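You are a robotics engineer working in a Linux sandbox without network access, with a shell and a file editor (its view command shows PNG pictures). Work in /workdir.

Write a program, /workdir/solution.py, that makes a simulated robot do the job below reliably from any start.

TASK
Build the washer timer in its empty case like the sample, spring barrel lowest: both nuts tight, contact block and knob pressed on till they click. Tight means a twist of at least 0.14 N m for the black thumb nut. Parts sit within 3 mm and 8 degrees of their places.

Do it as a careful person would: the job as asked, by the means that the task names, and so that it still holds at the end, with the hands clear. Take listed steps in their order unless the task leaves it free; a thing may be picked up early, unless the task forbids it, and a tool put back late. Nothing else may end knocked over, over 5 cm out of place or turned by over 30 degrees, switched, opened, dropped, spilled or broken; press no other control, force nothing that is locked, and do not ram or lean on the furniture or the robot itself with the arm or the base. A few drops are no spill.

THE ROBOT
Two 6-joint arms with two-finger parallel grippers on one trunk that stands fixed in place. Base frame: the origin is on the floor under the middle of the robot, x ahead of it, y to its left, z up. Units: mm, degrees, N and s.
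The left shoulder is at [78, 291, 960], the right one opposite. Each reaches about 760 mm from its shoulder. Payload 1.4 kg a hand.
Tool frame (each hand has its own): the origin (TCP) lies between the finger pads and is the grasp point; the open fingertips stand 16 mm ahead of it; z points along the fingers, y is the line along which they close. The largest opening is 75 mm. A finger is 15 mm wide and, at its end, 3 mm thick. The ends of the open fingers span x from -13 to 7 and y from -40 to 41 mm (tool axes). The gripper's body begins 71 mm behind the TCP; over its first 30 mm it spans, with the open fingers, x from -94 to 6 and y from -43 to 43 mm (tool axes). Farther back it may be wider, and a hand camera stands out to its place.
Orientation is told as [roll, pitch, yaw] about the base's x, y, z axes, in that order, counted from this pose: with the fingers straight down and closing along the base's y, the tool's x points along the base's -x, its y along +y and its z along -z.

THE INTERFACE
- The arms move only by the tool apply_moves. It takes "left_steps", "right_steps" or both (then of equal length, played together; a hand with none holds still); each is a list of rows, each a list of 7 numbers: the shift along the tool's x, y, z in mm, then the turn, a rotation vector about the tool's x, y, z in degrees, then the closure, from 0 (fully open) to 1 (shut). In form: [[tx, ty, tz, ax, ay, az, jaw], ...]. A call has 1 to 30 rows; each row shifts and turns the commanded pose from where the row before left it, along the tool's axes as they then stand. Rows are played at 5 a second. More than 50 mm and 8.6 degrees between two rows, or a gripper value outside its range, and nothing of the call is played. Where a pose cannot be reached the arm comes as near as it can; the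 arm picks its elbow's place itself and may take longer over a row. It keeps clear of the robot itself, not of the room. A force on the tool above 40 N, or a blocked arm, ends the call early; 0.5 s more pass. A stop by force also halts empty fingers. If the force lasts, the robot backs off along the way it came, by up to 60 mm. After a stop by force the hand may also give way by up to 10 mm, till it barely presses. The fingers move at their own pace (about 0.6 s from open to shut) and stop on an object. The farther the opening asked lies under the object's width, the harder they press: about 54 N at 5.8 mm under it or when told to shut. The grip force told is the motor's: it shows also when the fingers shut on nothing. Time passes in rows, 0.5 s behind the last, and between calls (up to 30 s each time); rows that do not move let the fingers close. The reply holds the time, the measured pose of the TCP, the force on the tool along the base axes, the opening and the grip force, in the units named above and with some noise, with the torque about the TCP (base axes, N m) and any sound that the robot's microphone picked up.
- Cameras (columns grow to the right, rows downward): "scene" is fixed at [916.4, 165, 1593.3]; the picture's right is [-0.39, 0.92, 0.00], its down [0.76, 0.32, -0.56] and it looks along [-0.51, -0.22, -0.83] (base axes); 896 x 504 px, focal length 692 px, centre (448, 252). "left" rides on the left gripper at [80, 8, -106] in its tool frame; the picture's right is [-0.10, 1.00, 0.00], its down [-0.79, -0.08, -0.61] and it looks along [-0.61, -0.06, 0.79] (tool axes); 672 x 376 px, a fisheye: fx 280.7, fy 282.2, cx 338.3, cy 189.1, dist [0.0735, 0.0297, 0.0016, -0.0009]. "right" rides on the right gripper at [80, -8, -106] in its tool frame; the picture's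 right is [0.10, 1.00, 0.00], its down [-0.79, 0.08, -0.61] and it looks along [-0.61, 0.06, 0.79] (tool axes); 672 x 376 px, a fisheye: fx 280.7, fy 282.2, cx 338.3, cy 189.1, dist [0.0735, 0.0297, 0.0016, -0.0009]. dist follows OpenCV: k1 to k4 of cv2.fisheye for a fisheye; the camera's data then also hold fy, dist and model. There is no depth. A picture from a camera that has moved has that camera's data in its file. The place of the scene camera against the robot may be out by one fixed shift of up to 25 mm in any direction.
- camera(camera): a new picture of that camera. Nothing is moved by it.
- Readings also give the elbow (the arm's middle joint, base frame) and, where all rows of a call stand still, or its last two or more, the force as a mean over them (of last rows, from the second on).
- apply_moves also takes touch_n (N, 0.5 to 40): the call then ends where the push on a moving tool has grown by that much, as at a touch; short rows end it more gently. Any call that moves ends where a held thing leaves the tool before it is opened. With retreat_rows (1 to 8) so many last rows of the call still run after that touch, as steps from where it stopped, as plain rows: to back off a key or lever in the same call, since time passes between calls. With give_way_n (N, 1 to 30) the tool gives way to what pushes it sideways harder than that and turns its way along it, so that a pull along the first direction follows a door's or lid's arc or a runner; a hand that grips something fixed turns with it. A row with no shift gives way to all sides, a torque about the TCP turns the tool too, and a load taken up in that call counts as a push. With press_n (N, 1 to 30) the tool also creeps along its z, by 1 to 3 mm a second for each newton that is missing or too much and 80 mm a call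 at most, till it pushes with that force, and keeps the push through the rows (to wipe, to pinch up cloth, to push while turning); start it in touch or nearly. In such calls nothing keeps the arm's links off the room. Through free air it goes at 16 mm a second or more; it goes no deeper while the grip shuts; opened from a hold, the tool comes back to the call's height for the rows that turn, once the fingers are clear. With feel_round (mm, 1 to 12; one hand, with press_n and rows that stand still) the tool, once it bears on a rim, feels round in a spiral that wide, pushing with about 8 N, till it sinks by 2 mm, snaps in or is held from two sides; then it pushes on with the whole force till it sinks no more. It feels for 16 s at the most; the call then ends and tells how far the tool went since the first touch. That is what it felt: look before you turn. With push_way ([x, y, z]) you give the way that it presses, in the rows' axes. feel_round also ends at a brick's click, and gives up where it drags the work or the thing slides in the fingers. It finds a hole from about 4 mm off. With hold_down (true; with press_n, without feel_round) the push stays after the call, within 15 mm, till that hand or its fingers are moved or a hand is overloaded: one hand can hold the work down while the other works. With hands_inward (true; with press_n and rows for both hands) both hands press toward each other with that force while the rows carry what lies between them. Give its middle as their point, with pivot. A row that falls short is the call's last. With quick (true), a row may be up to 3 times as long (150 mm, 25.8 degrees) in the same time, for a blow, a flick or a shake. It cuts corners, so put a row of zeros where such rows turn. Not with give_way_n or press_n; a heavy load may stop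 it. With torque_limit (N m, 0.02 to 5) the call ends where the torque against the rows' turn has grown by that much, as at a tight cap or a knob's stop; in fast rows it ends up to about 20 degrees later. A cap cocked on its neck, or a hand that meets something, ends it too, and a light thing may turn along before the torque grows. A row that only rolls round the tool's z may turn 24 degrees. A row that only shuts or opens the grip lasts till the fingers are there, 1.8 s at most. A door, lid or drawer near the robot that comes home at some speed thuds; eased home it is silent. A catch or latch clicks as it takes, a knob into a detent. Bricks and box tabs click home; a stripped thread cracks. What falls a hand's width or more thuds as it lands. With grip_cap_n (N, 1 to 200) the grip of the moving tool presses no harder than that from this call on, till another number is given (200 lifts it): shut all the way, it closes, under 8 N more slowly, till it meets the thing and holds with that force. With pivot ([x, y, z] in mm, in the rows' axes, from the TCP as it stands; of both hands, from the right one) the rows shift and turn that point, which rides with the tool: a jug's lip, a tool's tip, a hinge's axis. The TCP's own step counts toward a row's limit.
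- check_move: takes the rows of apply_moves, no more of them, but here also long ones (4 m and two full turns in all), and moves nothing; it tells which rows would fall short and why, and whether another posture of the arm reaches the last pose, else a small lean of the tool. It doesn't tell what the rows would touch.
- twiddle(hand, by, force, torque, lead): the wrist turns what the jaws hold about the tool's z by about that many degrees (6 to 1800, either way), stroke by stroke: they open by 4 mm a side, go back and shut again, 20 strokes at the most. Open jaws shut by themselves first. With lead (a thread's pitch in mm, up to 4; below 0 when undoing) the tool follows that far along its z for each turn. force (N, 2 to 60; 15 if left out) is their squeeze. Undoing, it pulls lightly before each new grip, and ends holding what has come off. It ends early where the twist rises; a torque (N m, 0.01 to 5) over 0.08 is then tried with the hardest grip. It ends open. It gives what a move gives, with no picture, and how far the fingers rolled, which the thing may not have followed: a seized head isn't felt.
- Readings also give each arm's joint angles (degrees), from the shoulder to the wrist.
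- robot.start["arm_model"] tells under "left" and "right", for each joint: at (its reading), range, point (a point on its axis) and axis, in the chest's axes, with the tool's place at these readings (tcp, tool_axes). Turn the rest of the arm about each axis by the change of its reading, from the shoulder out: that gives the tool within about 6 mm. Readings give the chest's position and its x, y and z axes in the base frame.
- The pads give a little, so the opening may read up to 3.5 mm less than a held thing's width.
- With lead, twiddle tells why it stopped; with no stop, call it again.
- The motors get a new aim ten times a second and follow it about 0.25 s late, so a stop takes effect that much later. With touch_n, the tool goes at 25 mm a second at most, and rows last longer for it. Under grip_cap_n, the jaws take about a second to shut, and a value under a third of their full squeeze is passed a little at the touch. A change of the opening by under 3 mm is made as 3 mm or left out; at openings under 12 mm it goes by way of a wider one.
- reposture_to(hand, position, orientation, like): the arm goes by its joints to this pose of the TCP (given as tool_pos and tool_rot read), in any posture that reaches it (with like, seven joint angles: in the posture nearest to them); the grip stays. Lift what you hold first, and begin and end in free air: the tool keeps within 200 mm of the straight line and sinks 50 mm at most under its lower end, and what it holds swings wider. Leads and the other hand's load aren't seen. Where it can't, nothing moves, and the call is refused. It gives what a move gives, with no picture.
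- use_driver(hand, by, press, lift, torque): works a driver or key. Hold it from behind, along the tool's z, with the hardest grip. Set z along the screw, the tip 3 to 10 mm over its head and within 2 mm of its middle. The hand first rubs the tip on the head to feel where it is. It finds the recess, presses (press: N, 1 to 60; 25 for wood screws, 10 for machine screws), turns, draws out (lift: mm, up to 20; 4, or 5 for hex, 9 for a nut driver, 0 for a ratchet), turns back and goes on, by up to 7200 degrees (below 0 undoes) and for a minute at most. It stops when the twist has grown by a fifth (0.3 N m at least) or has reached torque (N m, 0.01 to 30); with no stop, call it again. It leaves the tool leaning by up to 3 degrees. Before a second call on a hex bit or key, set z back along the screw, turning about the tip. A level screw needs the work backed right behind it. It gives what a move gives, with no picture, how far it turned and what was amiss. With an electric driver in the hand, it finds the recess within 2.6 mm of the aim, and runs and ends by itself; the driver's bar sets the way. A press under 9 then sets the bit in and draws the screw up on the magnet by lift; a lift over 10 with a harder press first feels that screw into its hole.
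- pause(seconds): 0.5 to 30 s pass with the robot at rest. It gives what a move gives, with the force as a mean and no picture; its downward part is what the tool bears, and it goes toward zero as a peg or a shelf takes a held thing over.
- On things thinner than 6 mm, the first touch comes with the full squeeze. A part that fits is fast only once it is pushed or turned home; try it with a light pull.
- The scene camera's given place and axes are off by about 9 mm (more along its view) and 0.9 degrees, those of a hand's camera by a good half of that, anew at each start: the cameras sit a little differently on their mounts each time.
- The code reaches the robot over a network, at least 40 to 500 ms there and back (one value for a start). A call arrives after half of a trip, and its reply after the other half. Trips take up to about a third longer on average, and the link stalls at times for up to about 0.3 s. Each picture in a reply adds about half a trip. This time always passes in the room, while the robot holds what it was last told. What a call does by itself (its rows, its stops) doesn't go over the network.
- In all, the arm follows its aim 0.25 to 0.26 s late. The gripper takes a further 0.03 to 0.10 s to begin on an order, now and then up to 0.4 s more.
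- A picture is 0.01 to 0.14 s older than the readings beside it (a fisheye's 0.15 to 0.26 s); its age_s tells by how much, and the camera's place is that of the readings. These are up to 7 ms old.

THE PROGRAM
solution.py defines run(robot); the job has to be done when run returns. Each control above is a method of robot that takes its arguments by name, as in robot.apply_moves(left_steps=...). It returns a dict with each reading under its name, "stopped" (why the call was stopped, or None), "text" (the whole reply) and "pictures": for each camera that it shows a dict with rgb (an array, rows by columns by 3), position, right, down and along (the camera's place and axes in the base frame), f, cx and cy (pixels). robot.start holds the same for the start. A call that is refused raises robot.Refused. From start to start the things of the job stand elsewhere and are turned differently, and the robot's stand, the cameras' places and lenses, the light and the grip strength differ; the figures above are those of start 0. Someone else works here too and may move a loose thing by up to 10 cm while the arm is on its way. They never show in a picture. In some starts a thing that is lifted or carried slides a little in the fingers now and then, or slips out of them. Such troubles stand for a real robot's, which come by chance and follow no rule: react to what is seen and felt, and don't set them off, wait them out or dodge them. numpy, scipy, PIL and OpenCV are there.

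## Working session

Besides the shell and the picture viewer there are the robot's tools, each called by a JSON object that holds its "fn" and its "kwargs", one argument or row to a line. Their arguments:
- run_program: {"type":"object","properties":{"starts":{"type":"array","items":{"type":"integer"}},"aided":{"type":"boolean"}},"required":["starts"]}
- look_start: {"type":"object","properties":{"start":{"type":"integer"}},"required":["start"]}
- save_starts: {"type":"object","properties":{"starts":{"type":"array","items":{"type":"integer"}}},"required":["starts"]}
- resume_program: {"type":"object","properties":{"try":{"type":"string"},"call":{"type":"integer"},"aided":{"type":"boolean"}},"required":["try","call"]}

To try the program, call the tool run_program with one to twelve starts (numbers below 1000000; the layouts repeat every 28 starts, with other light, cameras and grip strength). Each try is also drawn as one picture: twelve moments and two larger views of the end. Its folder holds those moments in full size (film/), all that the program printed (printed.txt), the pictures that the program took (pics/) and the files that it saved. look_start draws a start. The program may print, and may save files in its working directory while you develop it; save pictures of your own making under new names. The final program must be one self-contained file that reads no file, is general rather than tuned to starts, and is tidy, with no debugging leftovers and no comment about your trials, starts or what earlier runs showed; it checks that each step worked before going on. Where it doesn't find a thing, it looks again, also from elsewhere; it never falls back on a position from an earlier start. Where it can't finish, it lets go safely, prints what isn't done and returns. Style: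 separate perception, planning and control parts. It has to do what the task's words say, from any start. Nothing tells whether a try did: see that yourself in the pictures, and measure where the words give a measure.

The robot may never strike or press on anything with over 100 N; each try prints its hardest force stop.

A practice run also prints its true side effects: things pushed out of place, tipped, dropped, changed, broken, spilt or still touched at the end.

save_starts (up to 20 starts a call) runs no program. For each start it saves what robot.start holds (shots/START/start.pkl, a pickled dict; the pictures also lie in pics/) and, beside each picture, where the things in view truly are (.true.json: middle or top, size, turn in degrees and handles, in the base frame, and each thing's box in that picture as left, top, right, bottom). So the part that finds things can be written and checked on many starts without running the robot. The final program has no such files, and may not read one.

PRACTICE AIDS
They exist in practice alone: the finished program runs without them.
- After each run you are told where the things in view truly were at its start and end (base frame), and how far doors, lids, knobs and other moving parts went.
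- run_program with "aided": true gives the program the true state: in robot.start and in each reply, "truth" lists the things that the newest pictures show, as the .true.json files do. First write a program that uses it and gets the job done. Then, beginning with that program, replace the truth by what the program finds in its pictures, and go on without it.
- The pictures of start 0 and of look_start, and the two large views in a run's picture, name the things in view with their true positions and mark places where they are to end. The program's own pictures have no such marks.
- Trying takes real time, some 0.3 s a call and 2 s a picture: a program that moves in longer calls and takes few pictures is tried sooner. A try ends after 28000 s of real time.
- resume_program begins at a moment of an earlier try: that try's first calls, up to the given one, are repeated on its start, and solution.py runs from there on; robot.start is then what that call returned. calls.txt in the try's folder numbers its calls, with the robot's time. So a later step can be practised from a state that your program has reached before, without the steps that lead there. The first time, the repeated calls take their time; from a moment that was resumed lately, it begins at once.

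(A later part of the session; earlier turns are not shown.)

```bash
cd /workdir; cat src/20_tracking.py
```

```text
# ======================================================================================
# Perception: pictures and the fitting of models to their edges
# ======================================================================================

class Picture:
    """A camera picture with its lens."""

    def __init__(self, data):
        self.image = data["rgb"].astype(np.float32) / 255
        self.linear = self.image ** 2.2
        self.focal = np.array([data["f"], data.get("fy", data["f"])])
        self.centre = np.array([data["cx"], data["cy"]]) - 0.5
        self.fisheye = data["dist"] if data.get("model") == "fisheye" else None
        axes = Rotation.from_matrix(np.array([data["right"], data["down"], data["along"]]).T)
        self.told = frame(axes.as_matrix(), data["position"])
        self.hidden = np.zeros(self.image.shape[:2], np.uint8)
        self.pose = None

    def _bend(self, angle):
        return angle * np.polyval([*self.fisheye[::-1], 1], angle * angle)

    def project(self, points):
        """Pixels of points in the camera's frame."""
        if self.fisheye is None:
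            return points[..., :2] / np.maximum(points[..., 2:], 1e-3) * self.focal + self.centre
        off_axis = np.maximum(length(points[..., :2]), 1e-9)
        bent = self._bend(np.minimum(np.arctan2(off_axis, points[..., 2]), 1.5))
        return points[..., :2] * (bent / off_axis)[..., None] * self.focal + self.centre

    def pixels(self, points):
        """Pixels of points in the case frame."""
        return self.project(moved(inverse(self.pose), points))

    def rays(self, pixels):
        flat = (pixels - self.centre) / self.focal
        if self.fisheye is None:
            return unit(np.concatenate([flat, np.ones_like(flat[..., :1])], -1))
        angles = np.linspace(0, 1.5, 1501)
        angle = np.interp(length(flat), self._bend(angles), angles)[..., None]
        return np.concatenate([unit(flat) * np.sin(angle), np.cos(angle)], -1)

    def shows(self, pixels, border=4):
        """Which pixels lie in the picture and are not hidden by the hand."""
        rows, columns = self.hidden.shape
        u, v = np.round(pixels[..., 0]).astype(int), np.round(pixels[..., 1]).astype(int)
        inside = (u >= border) & (u < columns - border) & (v >= border) & (v < rows - border)
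        return inside & (self.hidden[np.where(inside, v, 0), np.where(inside, u, 0)] == 0)

    def hide(self, points, margin=3):
        """Marks the outline of points in the camera's frame as hidden."""
        hull = cv2.convexHull(np.round(self.project(points)).astype(np.int32))
        cv2.fillConvexPoly(self.hidden, hull, 1)
        cv2.polylines(self.hidden, [hull], True, 1, 2 * margin)

    def hide_hand(self, mount, opening):
        """Marks the fingers and the gripper's body as hidden; mount is the camera in the tool frame."""
        to_camera = inverse(mount)
        for side in (-1, 1):
            rim, edge = finger_lines(opening, side)
            root = [(-75, side * opening / 2, -62), (FINGER_BACK, side * (opening / 2 + 25), -58)]
            self.hide(moved(to_camera, np.vstack([rim, edge[:7]])))
            self.hide(moved(to_camera, np.vstack([rim[5:], edge[6:], root])))
        wide = max(50, opening / 2 + 26)
        body = [(x, y, z) for x in (-94, 9) for y in np.linspace(-wide, wide, 7) for z in (-53, -110)]
        self.hide(moved(to_camera, body))


def sample(image, pixels):
    pixels = pixels.astype(np.float32)
    return cv2.remap(image, pixels[..., 0], pixels[..., 1], cv2.INTER_CUBIC, borderMode=cv2.BORDER_REPLICATE)


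@dataclass
class Outline:
    """Edge points that a picture should show."""
    points: np.ndarray      # in the frame of the tracked thing
    normals: np.ndarray     # in the picture
    contrast: np.ndarray    # change of colour along the normal; NaN where it is not known
    stuff: np.ndarray       # behind and ahead of the edge


def outline_of(picture, solids, pose, others=(), width=2.0, tops_only=False):
    """The visible, clean edges of solids that stand at pose among the other bodies."""
    to_camera = inverse(picture.pose) @ pose
    eye = picture.pose[:3, 3]
    bodies = [(solid, pose) for solid in solids] + list(others)
    edges = [solid.edges(inverse(to_camera)[:3, 3]) for solid in solids]
    points, tangents = (np.vstack(column) for column in zip(*edges))
    seen = moved(to_camera, points)
    pixels = picture.project(seen)
    along = (picture.project(seen + 0.1 * tangents @ to_camera[:3, :3].T) - pixels) * 10
    k = np.flatnonzero(picture.shows(pixels) & (seen[:, 2] > 10) & (length(along) > 0.25))
    sight = moved(pose, points[k]) - eye
    k = k[cast(bodies, eye, unit(sight))[0] > length(sight) - 0.3]
    normals = unit(along[k])[:, ::-1] * (-1, 1)
    probes = pixels[k, None] + np.array([-width, -0.25, 0.25, width])[:, None] * normals[:, None]
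    _, stuff, face = cast(bodies, eye, picture.rays(probes).reshape(-1, 3) @ picture.pose[:3, :3].T)
    stuff, top = stuff.reshape(-1, 4), face.reshape(-1, 4) == 2
    look = 2 * stuff + top
    clean = (look[:, 1] != look[:, 2]) & (look[:, 0] == look[:, 1]) & (look[:, 2] == look[:, 3])
    if tops_only:
        clean &= (np.isin(stuff[:, 1:3], solids[0].stuff) & top[:, 1:3]).any(1)
    colour = PALETTE[stuff[:, 1:3]] * np.where(top[:, 1:3], 1, 0.5)[..., None]
    return Outline(points[k][clean], normals[clean], (colour[:, 1] - colour[:, 0])[clean], stuff[clean, 1:3])


def find_edges(image, pixels, normals, contrast, reach):
    """Offset along the normal and strength of the likeliest edge near each pixel of a linear image."""
    offsets = np.arange(-reach - 2, reach + 2.01, 0.5)
    line = pixels[:, None] + offsets[:, None] * normals[:, None]
    across = (normals[:, ::-1] * (-1, 1))[:, None]
    profile = sum(sample(image, line + side * across) for side in (-1, 0, 1)) / 3
    slope = (profile[:, 4:] - profile[:, :-4]) * 0.45 / (np.abs(profile).mean((1, 2), keepdims=True) + 0.01) ** 0.55
    offsets = offsets[2:-2]
    known = np.isfinite(contrast[:, 0])
    expected = np.where(known[:, None], contrast, 1)
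    expected = unit(expected - 0.7 * expected.mean(1, keepdims=True))
    strength = np.where(known[:, None], np.einsum("nkc,nc->nk", slope, expected), length(slope))
    inner = strength[:, 1:-1]
    peak = (inner >= strength[:, :-2]) & (inner > strength[:, 2:]) & (inner > 0)
    rank = np.where(peak, np.sqrt(np.abs(inner)) * np.exp(-0.5 * (offsets[1:-1] / reach) ** 2), 0)
    best, each = rank.argmax(1) + 1, np.arange(len(rank))
    before, at, after = (strength[each, best + k] for k in (-1, 0, 1))
    fine = 0.25 * np.clip((before - after) / np.minimum(before - 2 * at + after, -1e-9), -1, 1)
    return offsets[best] + fine, np.where(rank.max(1) > 0, at, 0)


@dataclass
class Fit:
    """The result of fitting a model to a picture."""
    pose: np.ndarray
    information: np.ndarray = field(default_factory=lambda: np.zeros((6, 6)))
    support: float = 0.0    # share of the expected edge points that were found
    count: int = 0          # number of the expected edge points


EDGE_NOISE = 0.8    # px; neighbouring edge points share their errors


def fit_edges(image, lens, start, doubt, outline_at, reaches):
    """Moves a pose (thing to camera) until its outline lies on the image's edges.

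    doubt is the covariance of the start as a step in the thing's own frame; outline_at gives the
    Outline for a pose; reaches are the search widths in pixels, round by round.
    """
    prior = np.linalg.inv(doubt)
    total, fit = np.zeros(6), Fit(start)
    for reach in reaches:
        pose = start @ nudge(total)
        outline = outline_at(pose)
        if len(outline.points) < 8:
            return Fit(start)
        pixels = lens.project(moved(pose, outline.points))
        offset, strength = find_edges(image, pixels, outline.normals, outline.contrast, reach)
        probes = pose @ nudge(np.eye(6) * 1e-3)
        slopes = np.einsum("kni,ni->nk", lens.project(moved(probes, outline.points)) - pixels, outline.normals) * 1e3
        trust = np.clip(strength / 0.08, 0, 1) ** 2
        step = np.zeros(6)
        for scale in np.geomspace(reach, max(0.4, reach / 5), 8):
            weight = trust / (1 + ((offset - slopes @ step) / scale) ** 2) ** 2 / max(EDGE_NOISE, scale / 2) ** 2
            information = slopes.T @ (slopes * weight[:, None])
            step = np.linalg.solve(information + prior, slopes.T @ (weight * offset) - prior @ total)
        total = step_of(nudge(total) @ nudge(step))
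        support = np.mean(trust * (np.abs(offset - slopes @ step) < 0.7))
        fit = Fit(start @ nudge(total), information, support, len(offset))
    return fit


def fit_thing(picture, solid, pose, doubt, others=(), reaches=(6, 3, 2, 1.5), teeth=0.0):
    """Fits the pose of a thing to a picture whose own pose is known; teeth of that depth are blurred away."""
    def outline_at(to_camera):
        return outline_of(picture, [solid], picture.pose @ to_camera, others, tops_only=True)

    start = inverse(picture.pose) @ pose
    blur = 0.35 * teeth * picture.focal[0] / length(start[:3, 3])
    image = cv2.GaussianBlur(picture.linear, (0, 0), blur) if blur > 0.5 else picture.linear
    fit = fit_edges(image, picture, start, doubt, outline_at, reaches)
    fit.pose = picture.pose @ fit.pose
    return fit


def adjoint(pose):
    """Turns a small step in the frame at pose into the same motion in the outer frame."""
    axes, (x, y, z) = pose[:3, :3], pose[:3, 3]
    lever = np.radians(np.array([[0, -z, y], [z, 0, -x], [-y, x, 0]]))
    return np.block([[axes, lever @ axes], [np.zeros((3, 3)), axes]])


def spread(shift, angle):
    """The covariance of a step from its standard deviations."""
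    return np.diag(np.r_[np.broadcast_to(shift, 3), np.broadcast_to(angle, 3)].astype(float) ** 2)


def fit_camera(picture, doubt, others=(), reaches=(6, 3, 2, 1.5)):
    """Fits the pose of a picture to the case, the sample and the mat."""
    guess = picture.pose
    to_case = adjoint(guess)

    def outline_at(to_camera):
        picture.pose = inverse(to_camera)
        return outline_of(picture, (CASE, BENCH), np.eye(4), others)

    fit = fit_edges(picture.linear, picture, inverse(guess), to_case @ doubt @ to_case.T, outline_at, reaches)
    picture.pose = guess
    pose = inverse(fit.pose)
    to_case = adjoint(pose)
    return Fit(pose, to_case.T @ fit.information @ to_case, fit.support, fit.count)


def woodiness(image):
    """How much each pixel looks like the case's wooden base."""
    logs = np.log(image + 0.03)
    red, green = logs[..., 0] - logs[..., 1], logs[..., 1] - logs[..., 2]
    return np.exp(-0.5 * (((red - 0.3) / 0.13) ** 2 + ((green - 0.38) / 0.17) ** 2)) * (image.max(2) > 0.12)


def search_camera(picture, doubt):
    """A rough pose of a picture within a wide doubt, from the outlines of the wooden bases."""
    outline = outline_of(picture, (CASE, BENCH), np.eye(4), width=0.5)
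    wooden = outline.stuff == STUFFS.index("wood")
    k = np.flatnonzero(wooden[:, 0] != wooden[:, 1])[::3]
    if len(k) < 10:
        return picture.pose
    inward = outline.normals[k] * np.where(wooden[k, 1:], 1, -1)
    wood, root = woodiness(picture.image).astype(np.float32), np.linalg.cholesky(doubt)
    random = np.random.default_rng(0)
    best = np.zeros(6)
    for blur, share in ((4, 1.2), (3, 0.4), (2, 0.15)):
        soft = cv2.GaussianBlur(wood, (0, 0), blur)
        steps = np.vstack([best, best + share * random.normal(size=(2000, 6)) @ root.T])
        pixels = picture.project(moved(inverse(picture.pose @ nudge(steps)), outline.points[k]))
        rise = sample(soft, pixels + 2 * inward) - sample(soft, pixels - (2 + blur) * inward)
        best = steps[(rise * picture.shows(pixels)).sum(1).argmax()]
    return picture.pose @ nudge(best)


def fit_mount(pictures, told_mount):
    """Where a hand's camera truly sits in the tool frame, from pictures with the fingers open."""
    lens, image = pictures[0], np.mean([p.linear for p in pictures], 0)
    points, tangents, outward = [], [], []
    for side in (-1, 1):
        for line, out in zip(finger_lines(FULL_OPENING, side), (-side, side)):
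            for share in (0.17, 0.5, 0.83):
                points.append(line[:-1] + share * np.diff(line, axis=0))
                tangents.append(unit(np.diff(line, axis=0)))
                outward.append(np.tile((0, out, 0), (len(line) - 1, 1)))
    points, tangents, outward = np.vstack(points), np.vstack(tangents), np.vstack(outward)

    def outline_at(pose):
        pixels = lens.project(moved(pose, points))
        normals = unit(lens.project(moved(pose, points + 0.1 * tangents)) - pixels)[:, ::-1] * (-1, 1)
        normals *= np.sign(np.sum(normals * (lens.project(moved(pose, points + outward)) - pixels), 1))[:, None]
        return Outline(points, normals, np.ones((len(points), 3)), None)

    start = inverse(told_mount)
    normals = outline_at(start).normals
    bright = cv2.GaussianBlur(np.log(image.max(2) + 0.02), (0, 0), 1.5)
    grid = np.arange(-15, 15.1, 1.5)
    starts = start @ frame(origin=np.stack(np.meshgrid(grid, grid, grid), -1).reshape(-1, 3))
    pixels = lens.project(moved(starts, points))
    rise = sample(bright, pixels + 2 * normals) - sample(bright, pixels - 2 * normals)
    start = starts[np.minimum(rise, 1).sum(1).argmax()]
    fit = fit_edges(image, lens, start, spread(5, 0.4), outline_at, (4, 3, 2, 1.5))
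    fit.pose = inverse(fit.pose)
    return fit
```

```bash
cd /workdir; cat src/30_kinematics.py src/50_arm.py
```

```text
# ======================================================================================
# Planning: the arms' kinematics
# ======================================================================================

REAL_JOINTS = [0, 1, 3, 4, 5, 6]    # of the seven that the readings list
ELBOW = 2


class Chain:
    """An arm as its readings describe it, in the robot's base frame."""

    def __init__(self, model, chest):
        self.at = np.array(model["at"])[REAL_JOINTS]
        self.limits = np.array(model["range"])[REAL_JOINTS]
        self.points = np.array(model["point"])[REAL_JOINTS] + chest
        self.axes = unit(np.array(model["axis"])[REAL_JOINTS])
        tool = Rotation.from_matrix(np.array(model["tool_axes"]).T).as_matrix()
        self.tool = frame(tool, np.array(model["tcp"]) + chest)

    def walk(self, joints):
        """The tool's pose, and the axis and a point of each joint."""
        turns = turn((joints - self.at)[..., None] * self.axes)
        links = frame(turns, self.points - (turns @ self.points[..., None])[..., 0])
        pose, axes, points = np.broadcast_to(np.eye(4), joints.shape[:-1] + (4, 4)), [], []
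        for k in range(6):
            axes.append(pose[..., :3, :3] @ self.axes[k])
            points.append(pose[..., :3, :3] @ self.points[k] + pose[..., :3, 3])
            pose = pose @ links[..., k, :, :]
        return pose @ self.tool, np.stack(axes, -2), np.stack(points, -2)

    def pose(self, joints):
        return self.walk(joints)[0]

    def usual_joints(self, poses):
        """An elbow-up posture that faces each pose."""
        away = poses[..., :2, 3] - self.points[0, :2]
        joints = np.tile([0.0, 40, 90, 30, 90, 0], poses.shape[:-2] + (1,))
        joints[..., 0] = np.degrees(np.arctan2(away[..., 1], away[..., 0])) * np.sign(self.axes[0, 2])
        guess, axes, _ = self.walk(joints)
        roll = rotvec(poses[..., :3, :3] @ np.swapaxes(guess[..., :3, :3], -1, -2))
        joints[..., 5] = np.sum(roll * axes[..., 5, :], -1)
        return joints

    def solve(self, poses, joints, rounds=15):
        """The joints for the poses, from a guess, and how far they miss."""
        joints = np.array(np.broadcast_to(joints, poses.shape[:-2] + (6,)), float)
        for _ in range(rounds):
            now, axes, points = self.walk(joints)
            miss = np.concatenate([poses[..., :3, 3] - now[..., :3, 3],
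                                   3 * rotvec(poses[..., :3, :3] @ np.swapaxes(now[..., :3, :3], -1, -2))], -1)
            if np.abs(miss).max() < 1e-3:
                break
            rates = np.concatenate([np.radians(np.cross(axes, now[..., None, :3, 3] - points)), 3 * axes], -1)
            normal = rates @ np.swapaxes(rates, -1, -2) + 1e-4 * np.eye(6)
            step = np.linalg.solve(normal, rates @ miss[..., None])[..., 0]
            joints += step / np.maximum(1, np.abs(step).max(-1, keepdims=True) / 20)
        return joints, length(miss)


class ArmModel:
    """Where the fingers truly are for given joint readings; learnt from the hand's pictures.

    The state holds a step of the arm's stand, an offset for each joint, the sag of four joints under
    the hand's weight, a step of the tool, and a last step that is forgotten as the arm moves on.
    """
    STAND, OFFSET, SAG, TOOL, LOCAL = slice(0, 6), slice(6, 12), slice(12, 16), slice(16, 22), slice(22, 28)
    LOCAL_DOUBT = spread(0.9, 0.25)

    def __init__(self, chain, stand):
        self.chain = chain
        self.shoulder = frame(origin=chain.points[1])
        self.stand = stand
        self.state = np.zeros(28)
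        self.doubt = np.diag(np.r_[[20] * 3, [1.5] * 3, 1, 1, 1.5, 3, 3, 3, [1.5] * 4, [1.5] * 3, [0.6] * 3,
                                   np.zeros(6)] ** 2)
        self.doubt[self.LOCAL, self.LOCAL] = self.LOCAL_DOUBT
        self.seen_at = None

    def _memory(self, joints):
        if self.seen_at is None:
            return np.zeros(joints.shape[:-1])
        return np.exp(-0.5 * (length(joints - self.seen_at) / 25) ** 2 - 0.01)

    def tool(self, joints, state=None):
        """The tool's pose in the case frame."""
        if state is None:
            state = np.tile(self.state, joints.shape[:-1] + (1,))
            state[..., self.LOCAL] *= self._memory(joints)[..., None]
        read, axes, points = self.chain.walk(joints)
        weight_at = moved(read, [(-44, 0, -120)])
        lever = np.cross(axes, weight_at - points)[..., 1:5, 2] / 300
        true = joints + state[..., self.OFFSET]
        true[..., 1:5] += state[..., self.SAG] * lever
        stand = self.stand @ self.shoulder @ nudge(state[..., self.STAND]) @ inverse(self.shoulder)
        return stand @ self.chain.pose(true) @ nudge(state[..., self.TOOL] + state[..., self.LOCAL])

    def joints_for(self, poses, guess=None, rounds=3):
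        """The joint readings at which the tool is at the poses, and how far they miss."""
        aims = inverse(self.stand) @ poses
        joints = self.chain.usual_joints(aims) if guess is None else guess
        joints = np.broadcast_to(joints, poses.shape[:-2] + (6,))
        for _ in range(rounds):
            aims = self.chain.pose(joints) @ inverse(self.tool(joints)) @ poses
            joints, miss = self.chain.solve(aims, joints, rounds=6)
        return joints, miss

    def _slopes(self, joints, state):
        poses = self.tool(joints, state + np.vstack([np.zeros(28), 1e-3 * np.eye(28)]))
        return poses[0], step_of(inverse(poses[0]) @ poses[1:]).T * 1e3

    def _carried_to(self, joints):
        keep = np.ones(28)
        keep[self.LOCAL] = memory = self._memory(joints)
        doubt = self.doubt * np.outer(keep, keep)
        doubt[self.LOCAL, self.LOCAL] += (1 - memory ** 2) * self.LOCAL_DOUBT
        return self.state * keep, doubt

    def doubt_at(self, joints):
        """The covariance of the tool's pose as a step in its own frame."""
        state, doubt = self._carried_to(joints)
        slopes = self._slopes(joints, state)[1]
        return slopes @ doubt @ slopes.T

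    def learn(self, joints, tool, information):
        """Takes in a measured tool pose."""
        noise = np.linalg.inv(information + 1e-6 * np.eye(6)) + spread(0.1, 0.04)
        before, doubt = self._carried_to(joints)
        state = before
        for _ in range(4):
            pose, slopes = self._slopes(joints, state)
            gain = doubt @ slopes.T @ np.linalg.inv(slopes @ doubt @ slopes.T + noise)
            state = before + gain @ (step_of(inverse(pose) @ tool) + slopes @ (state - before))
        doubt = doubt - gain @ slopes @ doubt
        self.state, self.doubt, self.seen_at = state, (doubt + doubt.T) / 2, joints.copy()


# ======================================================================================
# Control: one arm with its gripper and camera
# ======================================================================================

class Trouble(Exception):
    """A step did not go as planned."""


def read_pose(reply, side):
    axes = Rotation.from_euler("xyz", reply[f"{side}_tool_rot"], degrees=True).as_matrix()
    return frame(axes @ FINGERS_DOWN, reply[f"{side}_tool_pos"])


class Arm:
    """Moves an arm through the friction of its joints.

    A joint trails its aim by a lag that depends on the way it runs. The aims are set that much ahead,
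    and the lags are learnt from where the joints come to rest.
    """
    LAG = np.array([0.7, 1.4, 0.95, 0.9, 0.9, 0.85])
    FLEX = np.array([0.08, 0.07, 0.04, 0.15, 0.08, 0.13])     # reading ahead of the link, per degree of lag
    PLAY = np.array([0.17, 0, 0, 0, 0.08, 0])                 # the same, by backlash
    STIFFNESS = np.array([1400.0, 1400, 1400, 175, 175, 175])  # N mm per degree of lag
    PARKED = np.array([-55.0, -5, 95, 70, 90, 0])

    def __init__(self, robot, side):
        start = robot.start
        self.robot, self.side = robot, side
        self.chain = Chain(start["arm_model"][side], np.round(start["chest position"], -1))
        self.model = None
        self.told_mount = inverse(read_pose(start, side)) @ Picture(start["pictures"][side]).told
        self.mount = self.told_mount
        self.lag = np.array([-self.LAG, self.LAG])
        self.closure = 0.0
        self.aim = None
        self._read(start)

    # -- readings

    def _set_joints(self, read):
        lag = np.zeros(6) if self.aim is None else self.aim - read
        self.read_joints = read
        self.joints = read - self.FLEX * lag - self.PLAY * np.tanh(lag / 0.12)

    def _read(self, reply):
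        listed = np.array(reply[f"{self.side}_joint angles"])[REAL_JOINTS]
        self._set_joints(self.chain.solve(read_pose(reply, self.side), listed)[0])
        self.reply, self.opening = reply, reply[f"{self.side}_width"]

    @property
    def tool(self):
        return self.model.tool(self.joints)

    def miss(self, goal, point=FINGERTIP):
        """From a point of the tool to where it would be at the goal."""
        return moved(goal, point) - moved(self.tool, point)

    # -- commands

    def _rows(self, aims):
        poses = self.chain.pose(np.vstack([self.aim, aims]))
        return step_of(inverse(poses[:-1]) @ poses[1:])

    def _cut(self, aims):
        """The aims with more put in between wherever a row would be too long."""
        for _ in range(4):
            rows = self._rows(aims)
            cuts = 1 + np.maximum(length(rows[:, :3]) / 48, length(rows[:, 3:]) / 8.3).astype(int)
            aims = np.vstack([np.linspace(a, b, n + 1)[1:] for a, b, n in zip([self.aim, *aims], aims, cuts)])
        return aims

    def send(self, steps, aim, **options):
        """Plays steps of the commanded pose, which end at the aim (None if that is not known)."""
        rows = [[*map(float, step), self.closure] for step in steps]
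        reply = self.robot.apply_moves(**{f"{self.side}_steps": rows}, **options)
        self.aim = None if reply["stopped"] else aim
        self._read(reply)
        return not reply["stopped"]

    def play(self, aims, **options):
        """Commands a list of joint aims; tells whether all were played."""
        aims = self._cut(np.array(aims))
        batches = (aims[k:k + 30] for k in range(0, len(aims), 30))
        return all(self.send(self._rows(batch), batch[-1], **options) for batch in batches)

    def take_command(self):
        """Sets the aim to where the arm stands, if it is not known."""
        if self.aim is None:
            aim = self.joints + self.lag.mean(0)
            pose = self.chain.pose(aim)
            angles = Rotation.from_matrix(pose[:3, :3] @ FINGERS_DOWN).as_euler("xyz", degrees=True)
            reply = self.robot.reposture_to(hand=self.side, position=pose[:3, 3].tolist(),
                                            orientation=angles.tolist(), like=np.insert(aim, 2, 0).tolist())
            self.aim = aim
            self._read(reply)

    def aims_for(self, path):
        """The aims that run the joints along a path, and the way in which each joint runs last."""
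        self.take_command()
        aims, before, way = [], self.joints, np.zeros(6)
        lag = np.clip(self.aim - self.joints, *self.lag)
        for joints in path:
            running = np.abs(joints - before) > 0.03
            way = np.where(running, np.sign(joints - before), way)
            lag = np.where(running, np.where(way > 0, self.lag[1], self.lag[0]), lag)
            if not aims and np.abs(before + lag - self.aim).max() > 0.3:
                aims.append(before + lag)
            aims.append(joints + lag)
            before = np.where(running, joints, before)
        return np.array(aims), way

    def follow(self, path, free=True, **options):
        """Runs the joints along a path; free says that nothing should be in the way."""
        start = self.joints
        aims, way = self.aims_for(path)
        done = self.play([*aims, aims[-1]], **options)
        if free:
            short = path[-1] - self.joints
            if not done or np.abs(short).max() > 3:
                self.aim = None
                raise Trouble(f"the {self.side} arm did not get where it was sent")
            lesson = np.clip(short, -0.6, 0.6) * (way * (path[-1] - start) > 0.6)
            self.lag += lesson * np.where([way < 0, way > 0], 0.4, 0.1)
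        return done

    def line(self, goal, pace):
        """Joints along the straight way to a tool pose, slowing down towards its end."""
        step = step_of(inverse(self.tool) @ goal)
        count = int(np.ceil(max(length(step[:3]), 4 * length(step[3:])) / pace)) + 1
        share = 1 - np.linspace(1, 0, count + 1)[1:] ** 1.4
        return self.model.joints_for(between(self.tool, goal, share), self.joints)[0]

    def glide(self, goal, pace=12.0, **options):
        return self.follow(self.line(goal, pace), **options)

    def swing(self, joints, pace=5.0):
        """Goes to a posture through free air."""
        count = int(np.ceil(np.abs(joints - self.joints).max() / pace)) + 2
        share = (1 - np.cos(np.linspace(0, np.pi, count + 1)[1:, None])) / 2
        return self.follow(self.joints + share * (joints - self.joints))

    def park(self):
        """Gets out of the other arm's way."""
        if np.abs(self.joints - self.PARKED).max() > 5:
            self.swing(self.PARKED)

    def rates(self, point):
        """How a point of the tool moves per degree of each joint, one row a joint."""
        poses = self.model.tool(self.joints + np.vstack([np.zeros(6), 0.01 * np.eye(6)]))
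        places = moved(poses, [point])[:, 0]
        return (places[1:] - places[0]) / 0.01

    def trim(self, point, target, tolerance=0.5, tries=3):
        """Brings a point of the tool over a target with the wrist alone, whose joints take the finest steps."""
        for _ in range(tries):
            miss = (target - moved(self.tool, point))[:2]
            if length(miss) < tolerance:
                break
            rates = self.rates(point)[3:5, :2]
            step = np.linalg.solve(rates @ rates.T + 0.1 * np.eye(2), rates @ miss)
            step[np.abs(step) * length(rates) < 0.6 * tolerance] = 0
            self.follow(self.joints + np.outer([0.6, 1], np.r_[0, 0, 0, step, 0]))
        return length((target - moved(self.tool, point))[:2])

    def load(self, point, force):
        """The lags with which the joints press a point of the tool with a force."""
        return np.degrees(self.rates(point) @ force) / self.STIFFNESS * (1 + self.FLEX)

    def set_opening(self, opening, **options):
        self.closure = float(np.clip(1 - opening / FULL_OPENING, 0, 1))
        self.send(np.zeros((1, 6)), self.aim, **options)

    # -- the camera

    def snap(self):
        """A picture of the hand's camera."""
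        picture = Picture(self.robot.camera(camera=self.side)["pictures"][self.side])
        self._set_joints(self.chain.solve(picture.told @ inverse(self.told_mount), self.read_joints)[0])
        picture.joints, picture.opening = self.joints, self.opening
        return picture

    def pose_picture(self, picture):
        picture.pose = self.model.tool(picture.joints) @ self.mount
        picture.hidden[:] = 0
        picture.hide_hand(self.mount, picture.opening)

    def camera_doubt(self, joints):
        to_camera = adjoint(inverse(self.mount))
        return to_camera @ self.model.doubt_at(joints) @ to_camera.T

    def learn(self, picture, fit):
        to_camera = adjoint(inverse(self.mount))
        self.model.learn(picture.joints, fit.pose @ inverse(self.mount), to_camera.T @ fit.information @ to_camera)
        picture.pose = self.model.tool(picture.joints) @ self.mount
```

```bash
cd /workdir; cat tests/rec.py tests/common.py tests/t3.py dev/lib.py build.sh
```

```text
import pickle, time
np.set_printoptions(suppress=True,precision=2,linewidth=200)
class Rec:
    def __init__(s,robot,start=None):
        s.robot=robot; s.start=start or robot.start; s.Refused=robot.Refused; s.log=[]; s.truth=robot.start.get('truth'); s.t=0
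    def __getattr__(s,name):
        f=getattr(s.robot,name)
        def call(**kw):
            r=f(**kw); s.log.append((name,kw,{k:v for k,v in r.items() if k!='pictures'},{c:{k:(v if k!='rgb' else cv2.imencode('.png',v)[1]) for k,v in p.items()} for c,p in (r.get('pictures') or {}).items()}))
            s.truth=r.get('truth') or s.truth; s.t=r.get('time_s',s.t)
            return r
        return call
    def save(s): pickle.dump(dict(start=s.start,log=s.log),open('log.pkl','wb'))
def extra(r):
    return [l for l in r['text'].split('\n') if l and not l.startswith(('left_','right_','time','chest','right joints','left joints','truth','stops so far'))]
def true_stand(truth):
    pl=[t for t in truth if 'plate' in t['name']][0]; d=0 if pl['yaw']<-70 else 45
    return inverse(upright(np.array(pl['centre'])+about_z(d)@[106.1,194.7,-12],d))
def true_pose(truth,name,stand,k=0):
    t=[t for t in truth if name in t['name']][k]
    return stand@upright([*t['centre'][:2],t['foot_top_z'][0]],t['yaw'])
PARTS=dict(barrel=stack(3.5,(18.6,12,'grey'),(7.2,17,'grey')),white=stack(1.65,(13.95,4,'white'),(6.37,14,'white')),yellow=stack(1.65,(16.95,4,'yellow'),(6.37,14,'yellow')),
 blue=stack(1.65,(18.95,4,'blue'),(6.37,14,'blue')),brass=stack(3.7,(23,4,'brass'),(7.4,10,'brass')),cam=stack(3.5,(11.5,8,'red')),nut=stack(3.3,(10,12,'black')),knob=stack(0,(15.75,17,'cream')))
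TEETH=dict(white=2.2,yellow=2.2,blue=2.2,brass=2.2,cam=4)
def hold(tilt,heading,tip_z):
    axes=tool_axes(tilt,heading); back=np.interp(tilt,(0,20),(3.5,1.5))
    return frame(axes,about_z(heading)@(-back,0,tip_z)-axes@(4.5,0,15.7))
def locate(arm,pic,others=(),wide=False):
    arm.pose_picture(pic); doubt=arm.camera_doubt(pic.joints); pred=pic.pose
    if wide: pic.pose=search_camera(pic,doubt); doubt=spread(5,1.5)
    fit=fit_camera(pic,doubt,others,(8,5,3,2,1.5) if wide else (5,3,2,1.5))
    if fit.support>.3 and fit.count>40: arm.learn(pic,fit)
    return f'cam {fit.support:.2f}/{fit.count} '+str(moved(pic.pose@inverse(arm.mount),FINGERTIP)-moved(pred@inverse(arm.mount),FINGERTIP))
def view(arm,target,dist,el,heading):
    axes=tool_axes(52.3-el,heading); cam=axes@arm.mount[:3,:3]
    return frame(axes,np.array(target)-dist*cam[:,2]-axes@arm.mount[:3,3])
def goto(arm,T):
    q,miss=arm.model.joints_for(T); assert miss<.1 and q[2]>25,(q,miss)
    arm.swing(q)
def report(arm,goal,tag):
    r=arm.reply; print(f'  {tag} t={r["time_s"]} miss',arm.miss(goal),'F',r[arm.side+'_force'],'w',arm.opening,r[arm.side+'_grasp_force'],*extra(r))
def setup(R,side,stand,heads=(0,-35,35)):
    arm=Arm(R,side); arm.model=ArmModel(arm.chain,stand); pics=[]
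    h0=yaw_of(frame(origin=(0,0,0))); sh=moved(stand,arm.chain.points[0]); h0=np.degrees(np.arctan2(-sh[1],-sh[0]))
    for k,h in enumerate(heads):
        goto(arm,view(arm,(0,-20,15),290-25*k,52-8*k,h0+h)); pics.append(arm.snap())
    f=fit_mount(pics,arm.told_mount); arm.mount=f.pose; print('mount',step_of(inverse(arm.told_mount)@f.pose),f.support)
    for k,p in enumerate(pics): print(locate(arm,p,wide=k<2))
    return arm

def pick(arm,name,pose,tilt,heading,tip,width,world):
    G=hold(tilt,heading,tip); solid=PARTS[name]; pose=upright(pose[:3,3]); te=TEETH.get(name,0)
    goto(arm,raised(pose@G,85)); arm.glide(raised(pose@G,20),pace=20)
    p=arm.snap(); c=locate(arm,p); f=fit_thing(p,solid,pose,spread(3,1),world,(8,5,3,2,1.5),te); print(name,c,'part',f.pose[:3,3]-pose[:3,3],round(f.support,2),f.count)
    pose=upright(f.pose[:3,3]); arm.closure=1-min(75,width+12)/75
    arm.glide(raised(pose@G,8)); e=arm.trim(FINGERTIP,moved(pose@G,FINGERTIP),1); arm.glide(raised(pose@G,-4),pace=5,free=False); report(arm,pose@G,f'trim {e:.1f} down')
    p=arm.snap(); arm.pose_picture(p); f=fit_thing(p,solid,pose,spread(1.5,1),world,(3,2,1.5),te); print('  part',f.pose[:3,3]-pose[:3,3],round(f.support,2),f.count)
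    pose=upright(f.pose[:3,3]); arm.set_opening(0); report(arm,pose@G,'shut')
    held=inverse(arm.tool)@pose; print('  held',held[:3,3],'planned',inverse(G)[:3,3]); held[1,3]=0
    arm.glide(raised(arm.tool,90),pace=25,free=False)
    return held
def refit(arm,name,held,world,doubt=1.):
    p=arm.snap(); c=locate(arm,p,world+[(PARTS[name],arm.tool@held)])
    f=fit_thing(p,PARTS[name],arm.tool@held,spread(doubt,1),world+[(CASE,np.eye(4))],(3,2,1.5),TEETH.get(name,0))
    return f,c
def trials(arm,name,held,seat,top,h0,heading,world,offs):
    goal0=upright(seat,heading-h0)@inverse(held); up=top-seat[2]; pt=held[:3,3]
    goto(arm,raised(goal0,90-seat[2]))
    for k,r in enumerate(offs):
        off=about_z(137.5*k)@(r,0,0); goal=shifted(goal0,off); t0=arm.robot.t
        arm.glide(raised(goal,up+4),pace=10)
        f,c=refit(arm,name,held,world); d=f.pose[:3,3]-moved(arm.tool,pt); e0=(moved(arm.tool,pt)-seat-off)
        e=arm.trim(pt,seat+off); P=moved(arm.tool,pt)-seat-UP*up
        print(f'{name} r={r} off',off[:2],c,'heldfit',d,round(f.support,2),'before trim',e0[:2],'after',P)
        arm.glide(shifted(arm.tool,(0,0,-P[2]-11)),pace=3,free=False); P=moved(arm.tool,pt)-seat-UP*up
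        print('   descent',P,'F',arm.reply['right_force'],'IN' if P[2]<-6 else 'BLOCKED',round(arm.robot.t-t0,1))
        if P[2]>-6:
            t0=arm.robot.t; arm.send(np.zeros((2,6)),None,press_n=6,feel_round=3,push_way=(arm.tool[:3,:3].T@-UP).tolist())
            P=moved(arm.tool,pt)-seat-UP*up; print('   FEEL',P,'lean',round(lean_of(arm.tool@held),1),arm.reply['right_force'],round(arm.robot.t-t0,1),*extra(arm.reply))
        if k<len(offs)-1:
            arm.glide(raised(goal0,up+16),pace=8,free=False)
    arm.glide(raised(goal0,-2),free=False); report(arm,goal0,'seat')
    arm.set_opening(arm.opening+10); arm.glide(raised(arm.tool,85-seat[2]),pace=15,free=False); arm.set_opening(75); arm.snap()
    t=[t for t in arm.robot.truth if name in t['name']]
    print('  TRUE',[(moved(arm.model.stand,x['centre']),np.array(x['foot_top_z'])-738,x['tilt']) for x in t],'calls',len(arm.robot.log))
def run(robot):
    R=Rec(robot); truth=list(R.truth); stand=true_stand(truth)
    try:
        Arm(R,'left').park(); arm=setup(R,'right',stand,heads=(0,-20,20)); world=[]
        for name,tip,width,seat,top,hd,tilt,offs in (('barrel',12,15,(*SHAFT,15),SHAFT_TOP,45,5,(0,0,1,1.5,2,3,0)),('white',4,13,PINS['white'],32.5,-25,32,(0,0,0,1,1.5,2,2,3,0))):
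            pose=true_pose(truth,name,stand); sh=moved(stand,arm.chain.points[0]); h0=np.degrees(np.arctan2(*(pose[:2,3]-sh[:2])[::-1]))
            held=pick(arm,name,pose,tilt,h0,tip,width,[(MAT,np.eye(4))])
            trials(arm,name,held,np.array(seat),top,h0,hd,world,offs); world.append((PARTS[name],upright(seat)))
        print(arm.lag)
    finally: R.save()
"""dev: load the source parts as one namespace"""
import glob,sys,pickle,json,os,time
_src=''.join(open(f).read() for f in sorted(glob.glob('/workdir/src/[0-9]*.py')))
open('/tmp/_all.py','w').write(_src)
exec(compile(_src,'/tmp/_all.py','exec'))
np.set_printoptions(suppress=True,precision=2,linewidth=200)
def start_of(s): return pickle.load(open(f'/workdir/shots/{s}/start.pkl','rb'))
def rpy2R(r): return Rotation.from_euler('xyz',r,degrees=True).as_matrix()@FINGERS_DOWN
def read_pose(r,h): return frame(rpy2R(r[h+'_tool_rot']),r[h+'_tool_pos'])
def draw(pic,pts=(),scale=2,box=None,im=None,col=(255,0,0),g=0.8,r=14):
    H,W=pic.image.shape[:2]; box=np.array(box if box is not None else (0,0,W,H)).astype(int)
    if im is None:
        M=np.array([[scale,0,(0.5-box[0])*scale-.5],[0,scale,(0.5-box[1])*scale-.5]],float)
        im=cv2.warpAffine((255*pic.image**g).astype(np.uint8),M,(int((box[2]-box[0])*scale),int((box[3]-box[1])*scale)),flags=cv2.INTER_CUBIC)
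    for u in pts:
        q=(u-box[:2]+.5)*scale-.5
        if np.abs(q).max()<5000: cv2.circle(im,(int(round(q[0]*16)),int(round(q[1]*16))),r,col,-1,cv2.LINE_AA,4)
    return im
def sheet(ims,cols,path='/workdir/v/a.png'):
    h=max(i.shape[0] for i in ims); w=max(i.shape[1] for i in ims); n=-(-len(ims)//cols)
    out=np.zeros((n*h,cols*w,3),np.uint8)
    for k,i in enumerate(ims): out[k//cols*h:k//cols*h+i.shape[0],k%cols*w:k%cols*w+i.shape[1]]=i
    cv2.imwrite(path,out[...,::-1])
def label(im,t): cv2.putText(im,str(t),(3,13),cv2.FONT_HERSHEY_SIMPLEX,.45,(255,0,255),1,cv2.LINE_AA); return im
def load(run):
    L=pickle.load(open(f'/workdir/runs/{run}/log.pkl','rb'))
    for n,kw,r,ps in L['log']:
        for p in ps.values(): p['enc']=p['rgb']
    return L
def picture_of(p): return Picture({**p,'rgb':cv2.imdecode(p['enc'],1)})
#!/bin/bash
cd /workdir; cat src/[0-9]*.py "$@" > solution.py; python3 -c "import ast;ast.parse(open('solution.py').read())"; wc -l solution.py
```

```bash
cd /workdir; cat dev/fake.py dev/reach.py; sed -i "s/SHAFT_TOP,45,5,/SHAFT_TOP,45,22,/" tests/t3.py; ./build.sh tests/rec.py tests/common.py tests/t3.py; python3 dev/fake.py 17 2>&1 | tail -5
```

```text
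"""dev: a crude offline robot that only catches programming errors"""
import sys,os,json,pickle,numpy as np
sys.path.insert(0,'/workdir'); import solution as S
from scipy.spatial.transform import Rotation as Ro
class Fake:
    class Refused(Exception): pass
    def __init__(s,n):
        s.start=pickle.load(open(f'/workdir/shots/{n}/start.pkl','rb')); s.r={k:v for k,v in s.start.items() if k!='pictures'}
        s.start['truth']=json.load(open(f'/workdir/shots/{n}/pics/000_scene.true.json'))['things']
        s.ch={h:S.Chain(s.start['arm_model'][h],np.array([0,0,960.])) for h in ('left','right')}
        s.T={h:S.read_pose(s.r,h) for h in s.ch}; s.q={h:np.array(s.r[h+'_joint angles'])[S.REAL_JOINTS] for h in s.ch}; s.qc={h:q.copy() for h,q in s.q.items()}
        s.M={h:S.inverse(s.T[h])@S.Picture(s.start['pictures'][h]).told for h in s.ch}; s.r['stopped']=None; s.r['text']=''
    def _go(s,h):
        s.qc[h]=s.ch[h].solve(s.T[h],s.qc[h])[0]; s.q[h]=np.clip(s.q[h],s.qc[h]-S.Arm.LAG,s.qc[h]+S.Arm.LAG); T=s.ch[h].pose(s.q[h])
        s.r[h+'_tool_pos']=T[:3,3].round(1).tolist(); s.r[h+'_tool_rot']=Ro.from_matrix(T[:3,:3]@S.FINGERS_DOWN).as_euler('xyz',degrees=True).round(1).tolist(); s.r[h+'_joint angles']=np.insert(s.q[h],2,0).tolist(); s.r['time_s']=round(s.r['time_s']+.2,1)
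    def apply_moves(s,left_steps=None,right_steps=None,**k):
        for h,rows in (('left',left_steps),('right',right_steps)):
            for r in rows or []:
                assert len(rows)<=30 and np.linalg.norm(r[:3])<=50 and np.linalg.norm(r[3:6])<=8.6,r
                s.T[h]=s.T[h]@S.nudge(r[:6]); s._go(h); s.r[h+'_width']=max(12,75*(1-r[6]))
        s.r['time_s']+=.7; return dict(s.r)
    def reposture_to(s,hand,position,orientation,like=None):
        s.T[hand]=S.frame(Ro.from_euler('xyz',orientation,degrees=True).as_matrix()@S.FINGERS_DOWN,position); s._go(hand); return dict(s.r)
    def twiddle(s,**k): return dict(s.r)
    def pause(s,**k): return dict(s.r)
    def check_move(s,**k): return dict(s.r)
    def camera(s,camera):
        p=dict(s.start['pictures'][camera])
        if camera!='scene':
            T=s.ch[camera].pose(s.q[camera])@s.M[camera]; p.update(position=T[:3,3],right=T[:3,0],down=T[:3,1],along=T[:3,2]); p['rgb']=p['rgb']*0
        return dict(pictures={camera:p},text='',stopped=None)
os.makedirs('/tmp/fk',exist_ok=True); os.chdir('/tmp/fk'); S.run(Fake(int(sys.argv[1])))
import sys,json; sys.path.insert(0,'/workdir/dev')
from base import *
def things(s):
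    t={}
    for c in ['scene','left','right']:
        for th in json.load(open(f'/workdir/shots/{s}/pics/000_{c}.true.json'))['things']:
            if any(w in th['name'] for w in ['gear','barrel','cam','timer','contact','nut']): t[(th['name'],tuple(th['centre']))]=th
    return list(t.values())
def true_case(s):
    pl=[t for t in things(s) if 'plate' in t['name']][0]; d=0 if pl['yaw']<-70 else 45
    c=np.array(pl['centre'])+Rot.from_euler('z',d,degrees=True).apply([106,195,-12]); return c,d
def ik(h,p,R):
    sg=1 if h=='right' else -1
    z=R[...,:,2]; x=R[...,:,0]
    w=p-44*x-166.3*z   # on joint5 axis
    d=w-[60,-300*sg,960]; a=np.arctan2(d[...,1],d[...,0]); n=np.stack([-np.sin(a),np.cos(a),0*a],-1)
    ax5=np.cross(z,n); ax5/=np.linalg.norm(ax5,axis=-1,keepdims=True); 
    rad=np.stack([np.cos(a),np.sin(a),0*a],-1)
    t=np.arctan2(ax5[...,2],(ax5*rad).sum(-1))
    r4=np.hypot(d[...,0],d[...,1])-20-74*np.sin(t); z4=d[...,2]+74*np.cos(t)
    L=np.hypot(r4,z4); c=(L**2-264**2-252.24**2)/(2*264*252.24); bend=np.degrees(np.arccos(np.clip(c,-1,1)))
    return bend+13.76,np.degrees(np.arcsin((z*n).sum(-1)))
if __name__=='__main__':
  tl=np.arange(0,70,1.); az=np.arange(-180,180,5.); Tt,Az=np.meshgrid(tl,az,indexing='ij')
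  R=Rot.from_euler('xyz',np.c_[0*Tt.ravel(),-Tt.ravel(),Az.ravel()],degrees=True).as_matrix()@R0
  def mint(h,g,lim=32,da=30):
    p=g-R@np.array([5,0,16.]); e,j5=ik(h,p,R); sy=300 if h=='left' else -300
    a0=np.degrees(np.arctan2(g[1]-sy,g[0]-60))
    ok=(e>lim)&(np.abs(Az.ravel()-a0)<=da)
    return int(Tt.ravel()[ok].min()) if ok.any() else 99
  for s in range(28):
    c,d=true_case(s); Rz=Rot.from_euler('z',d,degrees=True)
    o=[]
    for n,g in dict(postR=(0,-60,58),postL=(0,60,58),shaft=(0,22,28),white=(8,-36.5,21),blue=(15,-3,31),pocket=(-35,22,35),plate=(-106,-195,9),mid=(0,0,52)).items():
        g=c+Rz.apply(g); o.append(f"{n} {mint('left',g):2d}/{mint('right',g):2d}")
    th=things(s)
    print(s,c[:2].astype(int),d,' '.join(o),'|',' '.join(f"{mint('left',np.array(t['centre']))}/{mint('right',np.array(t['centre']))}" for t in th if 'plate' not in t['name']))
996 solution.py
   descent [ -0.18  -0.35 -11.08] F [0.5, 0.6, -1.0] IN 5.1
  seat t=153.29999999999998 miss [-0.05  0.39  2.06] F [0.5, 0.6, -1.0] w 12 0.1
  TRUE [(array([-39.1, 104.3,   7. ]), array([ 0., 14.]), 0)] calls 107
[[-0.85 -1.47 -0.99 -1.05 -0.98 -0.92]
 [ 0.87  1.5   1.02  0.98  1.01  0.94]]
```

View /workdir/start0/pics/000_scene.png

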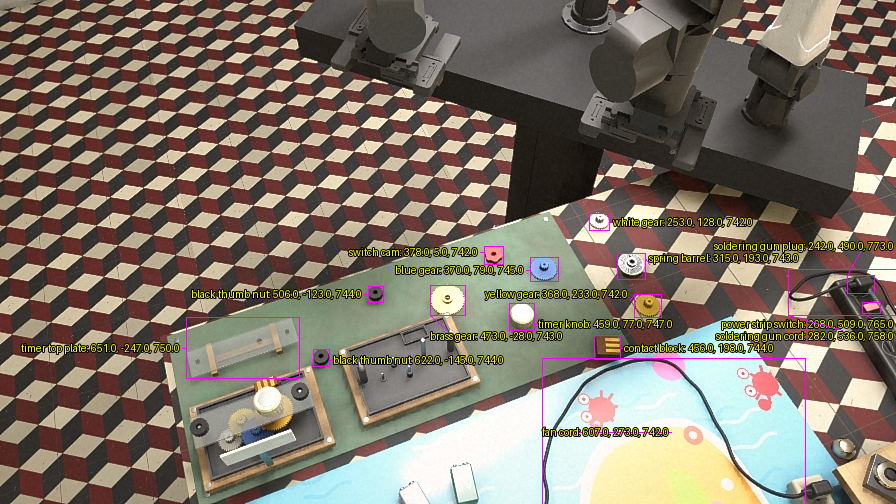

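{"fn": "run_program", "kwargs": {
  "starts": [17],
  "aided": true
}}

```text
start 17: the program ran to its end; ended at 293 s after 151 calls; force stops 0; side effects: none; picture: runs/012_start17/film.png
truly, at the start (base frame, mm): spring barrel middle [388.0, -156.0, 746.0], turned 52.0 degrees; white gear middle [453.0, 14.0, 745.0], turned 160.0 degrees; yellow gear middle [488.0, 306.0, 742.0], turned 91.0 degrees; blue gear middle [403.0, 106.0, 745.0], turned -22.0 degrees; brass gear middle [514.0, 66.0, 743.0], turned 90.0 degrees; switch cam middle [366.0, 193.0, 742.0], turned 38.0 degrees; timer top plate middle [386.0, -285.0, 750.0], turned -90.0 degrees; contact block middle [558.0, 171.0, 744.0], turned -121.0 degrees; black thumb nut middle [399.0, -75.0, 744.0], turned 106.0 degrees; black thumb nut middle [386.0, -2.0, 744.0], turned 87.0 degrees; timer knob middle [447.0, 251.0, 744.0], turned 129.0 degrees; soldering gun plug middle [618.0, 525.0, 773.0], turned -99.0 degrees; block battery middle [658.0, -140.0, 744.0], turned 100.0 degrees; block battery middle [659.0, -80.0, 744.0], turned 80.0 degrees; power strip switch middle [650.0, 520.0, 765.0], turned to 12.0 degrees (shut -12.0, open 12.0)
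truly, at the end (base frame, mm): spring barrel middle [492.0, -68.0, 761.0], turned 68.0 degrees; white gear middle [500.0, -126.0, 762.0], turned 89.0 degrees; yellow gear middle [488.0, 306.0, 742.0], turned 91.0 degrees; blue gear middle [403.0, 106.0, 745.0], turned -22.0 degrees; brass gear middle [514.0, 66.0, 743.0], turned 90.0 degrees; switch cam middle [366.0, 193.0, 742.0], turned 38.0 degrees; timer top plate middle [386.0, -285.0, 750.0], turned -90.0 degrees; contact block middle [558.0, 171.0, 744.0], turned -121.0 degrees; black thumb nut middle [399.0, -75.0, 744.0], turned 106.0 degrees; black thumb nut middle [386.0, -2.0, 744.0], turned 87.0 degrees; timer knob middle [447.0, 251.0, 744.0], turned 129.0 degrees; block battery middle [658.0, -140.0, 744.0], turned 100.0 degrees; block battery middle [659.0, -80.0, 744.0], turned 80.0 degrees; cartridge fuse middle [748.0, -141.0, 741.0], turned -70.0 degrees; dusting brush middle [689.0, -268.0, 741.0], turned -10.0 degrees; cartridge fuse middle [748.0, -80.0, 741.0], turned -90.0 degrees
truly, parts that move: power strip switch turns from -12 (shut) to 12 (open) degrees: 12 at the start, 12 to 12 on the way, 12 at the end
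 3.82]
   descent [ -0.74  -0.28 -10.45] F [0.8, 0.3, 1.2] IN 4.7
white r=0 off [0. 0.] cam 0.70/1114 [ 0.09 -0.18  0.09] heldfit [0.02 0.14 0.48] 0.38 before trim [-0.9   0.14] after [-1.91 -0.81  1.78]
   descent [ -0.45  -0.21 -11.31] F [0.3, 1.1, 1.5] IN 8.1
white r=0 off [0. 0.] cam 0.70/1117 [-0.05 -0.13 -0.08] heldfit [0.06 0.39 0.11] 0.4 before trim [-2.72 -1.61] after [-0.06  1.38  0.83]
   descent [4.3  1.36 1.25] F [-1.1, -0.5, 6.7] BLOCKED 7.7
   FEEL [4.69 2.76 0.24] lean 5.1 [0.1, 1.0, 6.7] 16.8 the right tool went since the first touch: [0.1, -0.1, 0.0]
white r=1 off [0.61 0.79] cam 0.69/1109 [-0.03 -0.57  0.14] heldfit [0.05 0.25 0.29] 0.34 before trim [1.24 2.58] after [-1.15  0.6   2.78]
   descent [0.88 2.49 1.03] F [-2.1, -0.3, 7.6] BLOCKED 8.3
   FEEL [ 1.74  3.67 -0.06] lean 4.1 [-0.2, -0.1, 8.0] 16.7 the right tool went since the first touch: [0.1, -0.1, 0.0]
white r=1.5 off [-1.48 -0.26] cam 0.69/1125 [-0.04  0.48 -0.09] heldfit [ 0.15 -0.06 -0.07] 0.34 before trim [-2.74 -0.46] after [-1.7   0.63  0.45]
   descent [ -0.29  -0.25 -11.56] F [-0.6, 0.2, 1.0] IN 7.6
white r=2 off [ 1.69 -1.07] cam 0.69/1124 [-0.08 -0.29  0.08] heldfit [0.13 0.17 0.33] 0.33 before trim [0.05 1.55] after [ 1.49 -0.66  0.68]
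   descent [ 0.3  -0.91  0.15] F [-2.8, -0.4, 7.1] BLOCKED 7.9
   FEEL [  0.54  -1.33 -15.72] lean 1.0 [-2.1, 0.7, 3.2] 4.6 the right tool went since the first touch: [-1.1, 0.0, -15.4] stopped in row 2 (right hand): it sank and bears again, or is held from two sides; the commanded pose is now the measured one
white r=2 off [-0.52  1.93] cam 0.68/1123 [-0.13  0.25  0.01] heldfit [ 0.06 -0.03  0.28] 0.33 before trim [-0.66  0.01] after [-0.72  2.13  2.31]
   descent [4.68 3.42 1.04] F [-1.0, -0.7, 5.3] BLOCKED 5.1
   FEEL [6.29 2.16 0.4 ] lean 5.0 [-1.4, 0.6, 6.6] 16.8 the right tool went since the first touch: [0.1, -0.1, 0.3]
white r=3 off [-1.39 -2.66] cam 0.67/1099 [ 0.05 -0.15 -0.14] heldfit [0.23 0.43 0.1 ] 0.4 before trim [ 1.22 -0.13] after [-1.37 -1.23  2.69]
   descent [-0.27 -0.27 -9.6 ] F [0.8, 0.5, 1.3] IN 8.2
white r=0 off [0. 0.] cam 0.68/1121 [-0.06  0.08  0.04] heldfit [0.08 0.3  0.2 ] 0.35 before trim [-0.14  1.86] after [-0.65  0.75  2.93]
   descent [ -0.41  -0.02 -10.66] F [-0.3, -0.1, 2.2] IN 7.9
  seat t=288.5 miss [ 0.14  0.33 -0.56] F [-0.6, 1.1, 3.8] w 8.7 58.8
  TRUE [(array([  7.9, -35.7,  24. ]), array([17., 31.]), 0)] calls 151
[[-0.68 -1.79 -1.05 -1.06 -1.1  -1.08]
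 [ 0.51  1.41  1.02  0.8   0.91  0.9 ]]
```

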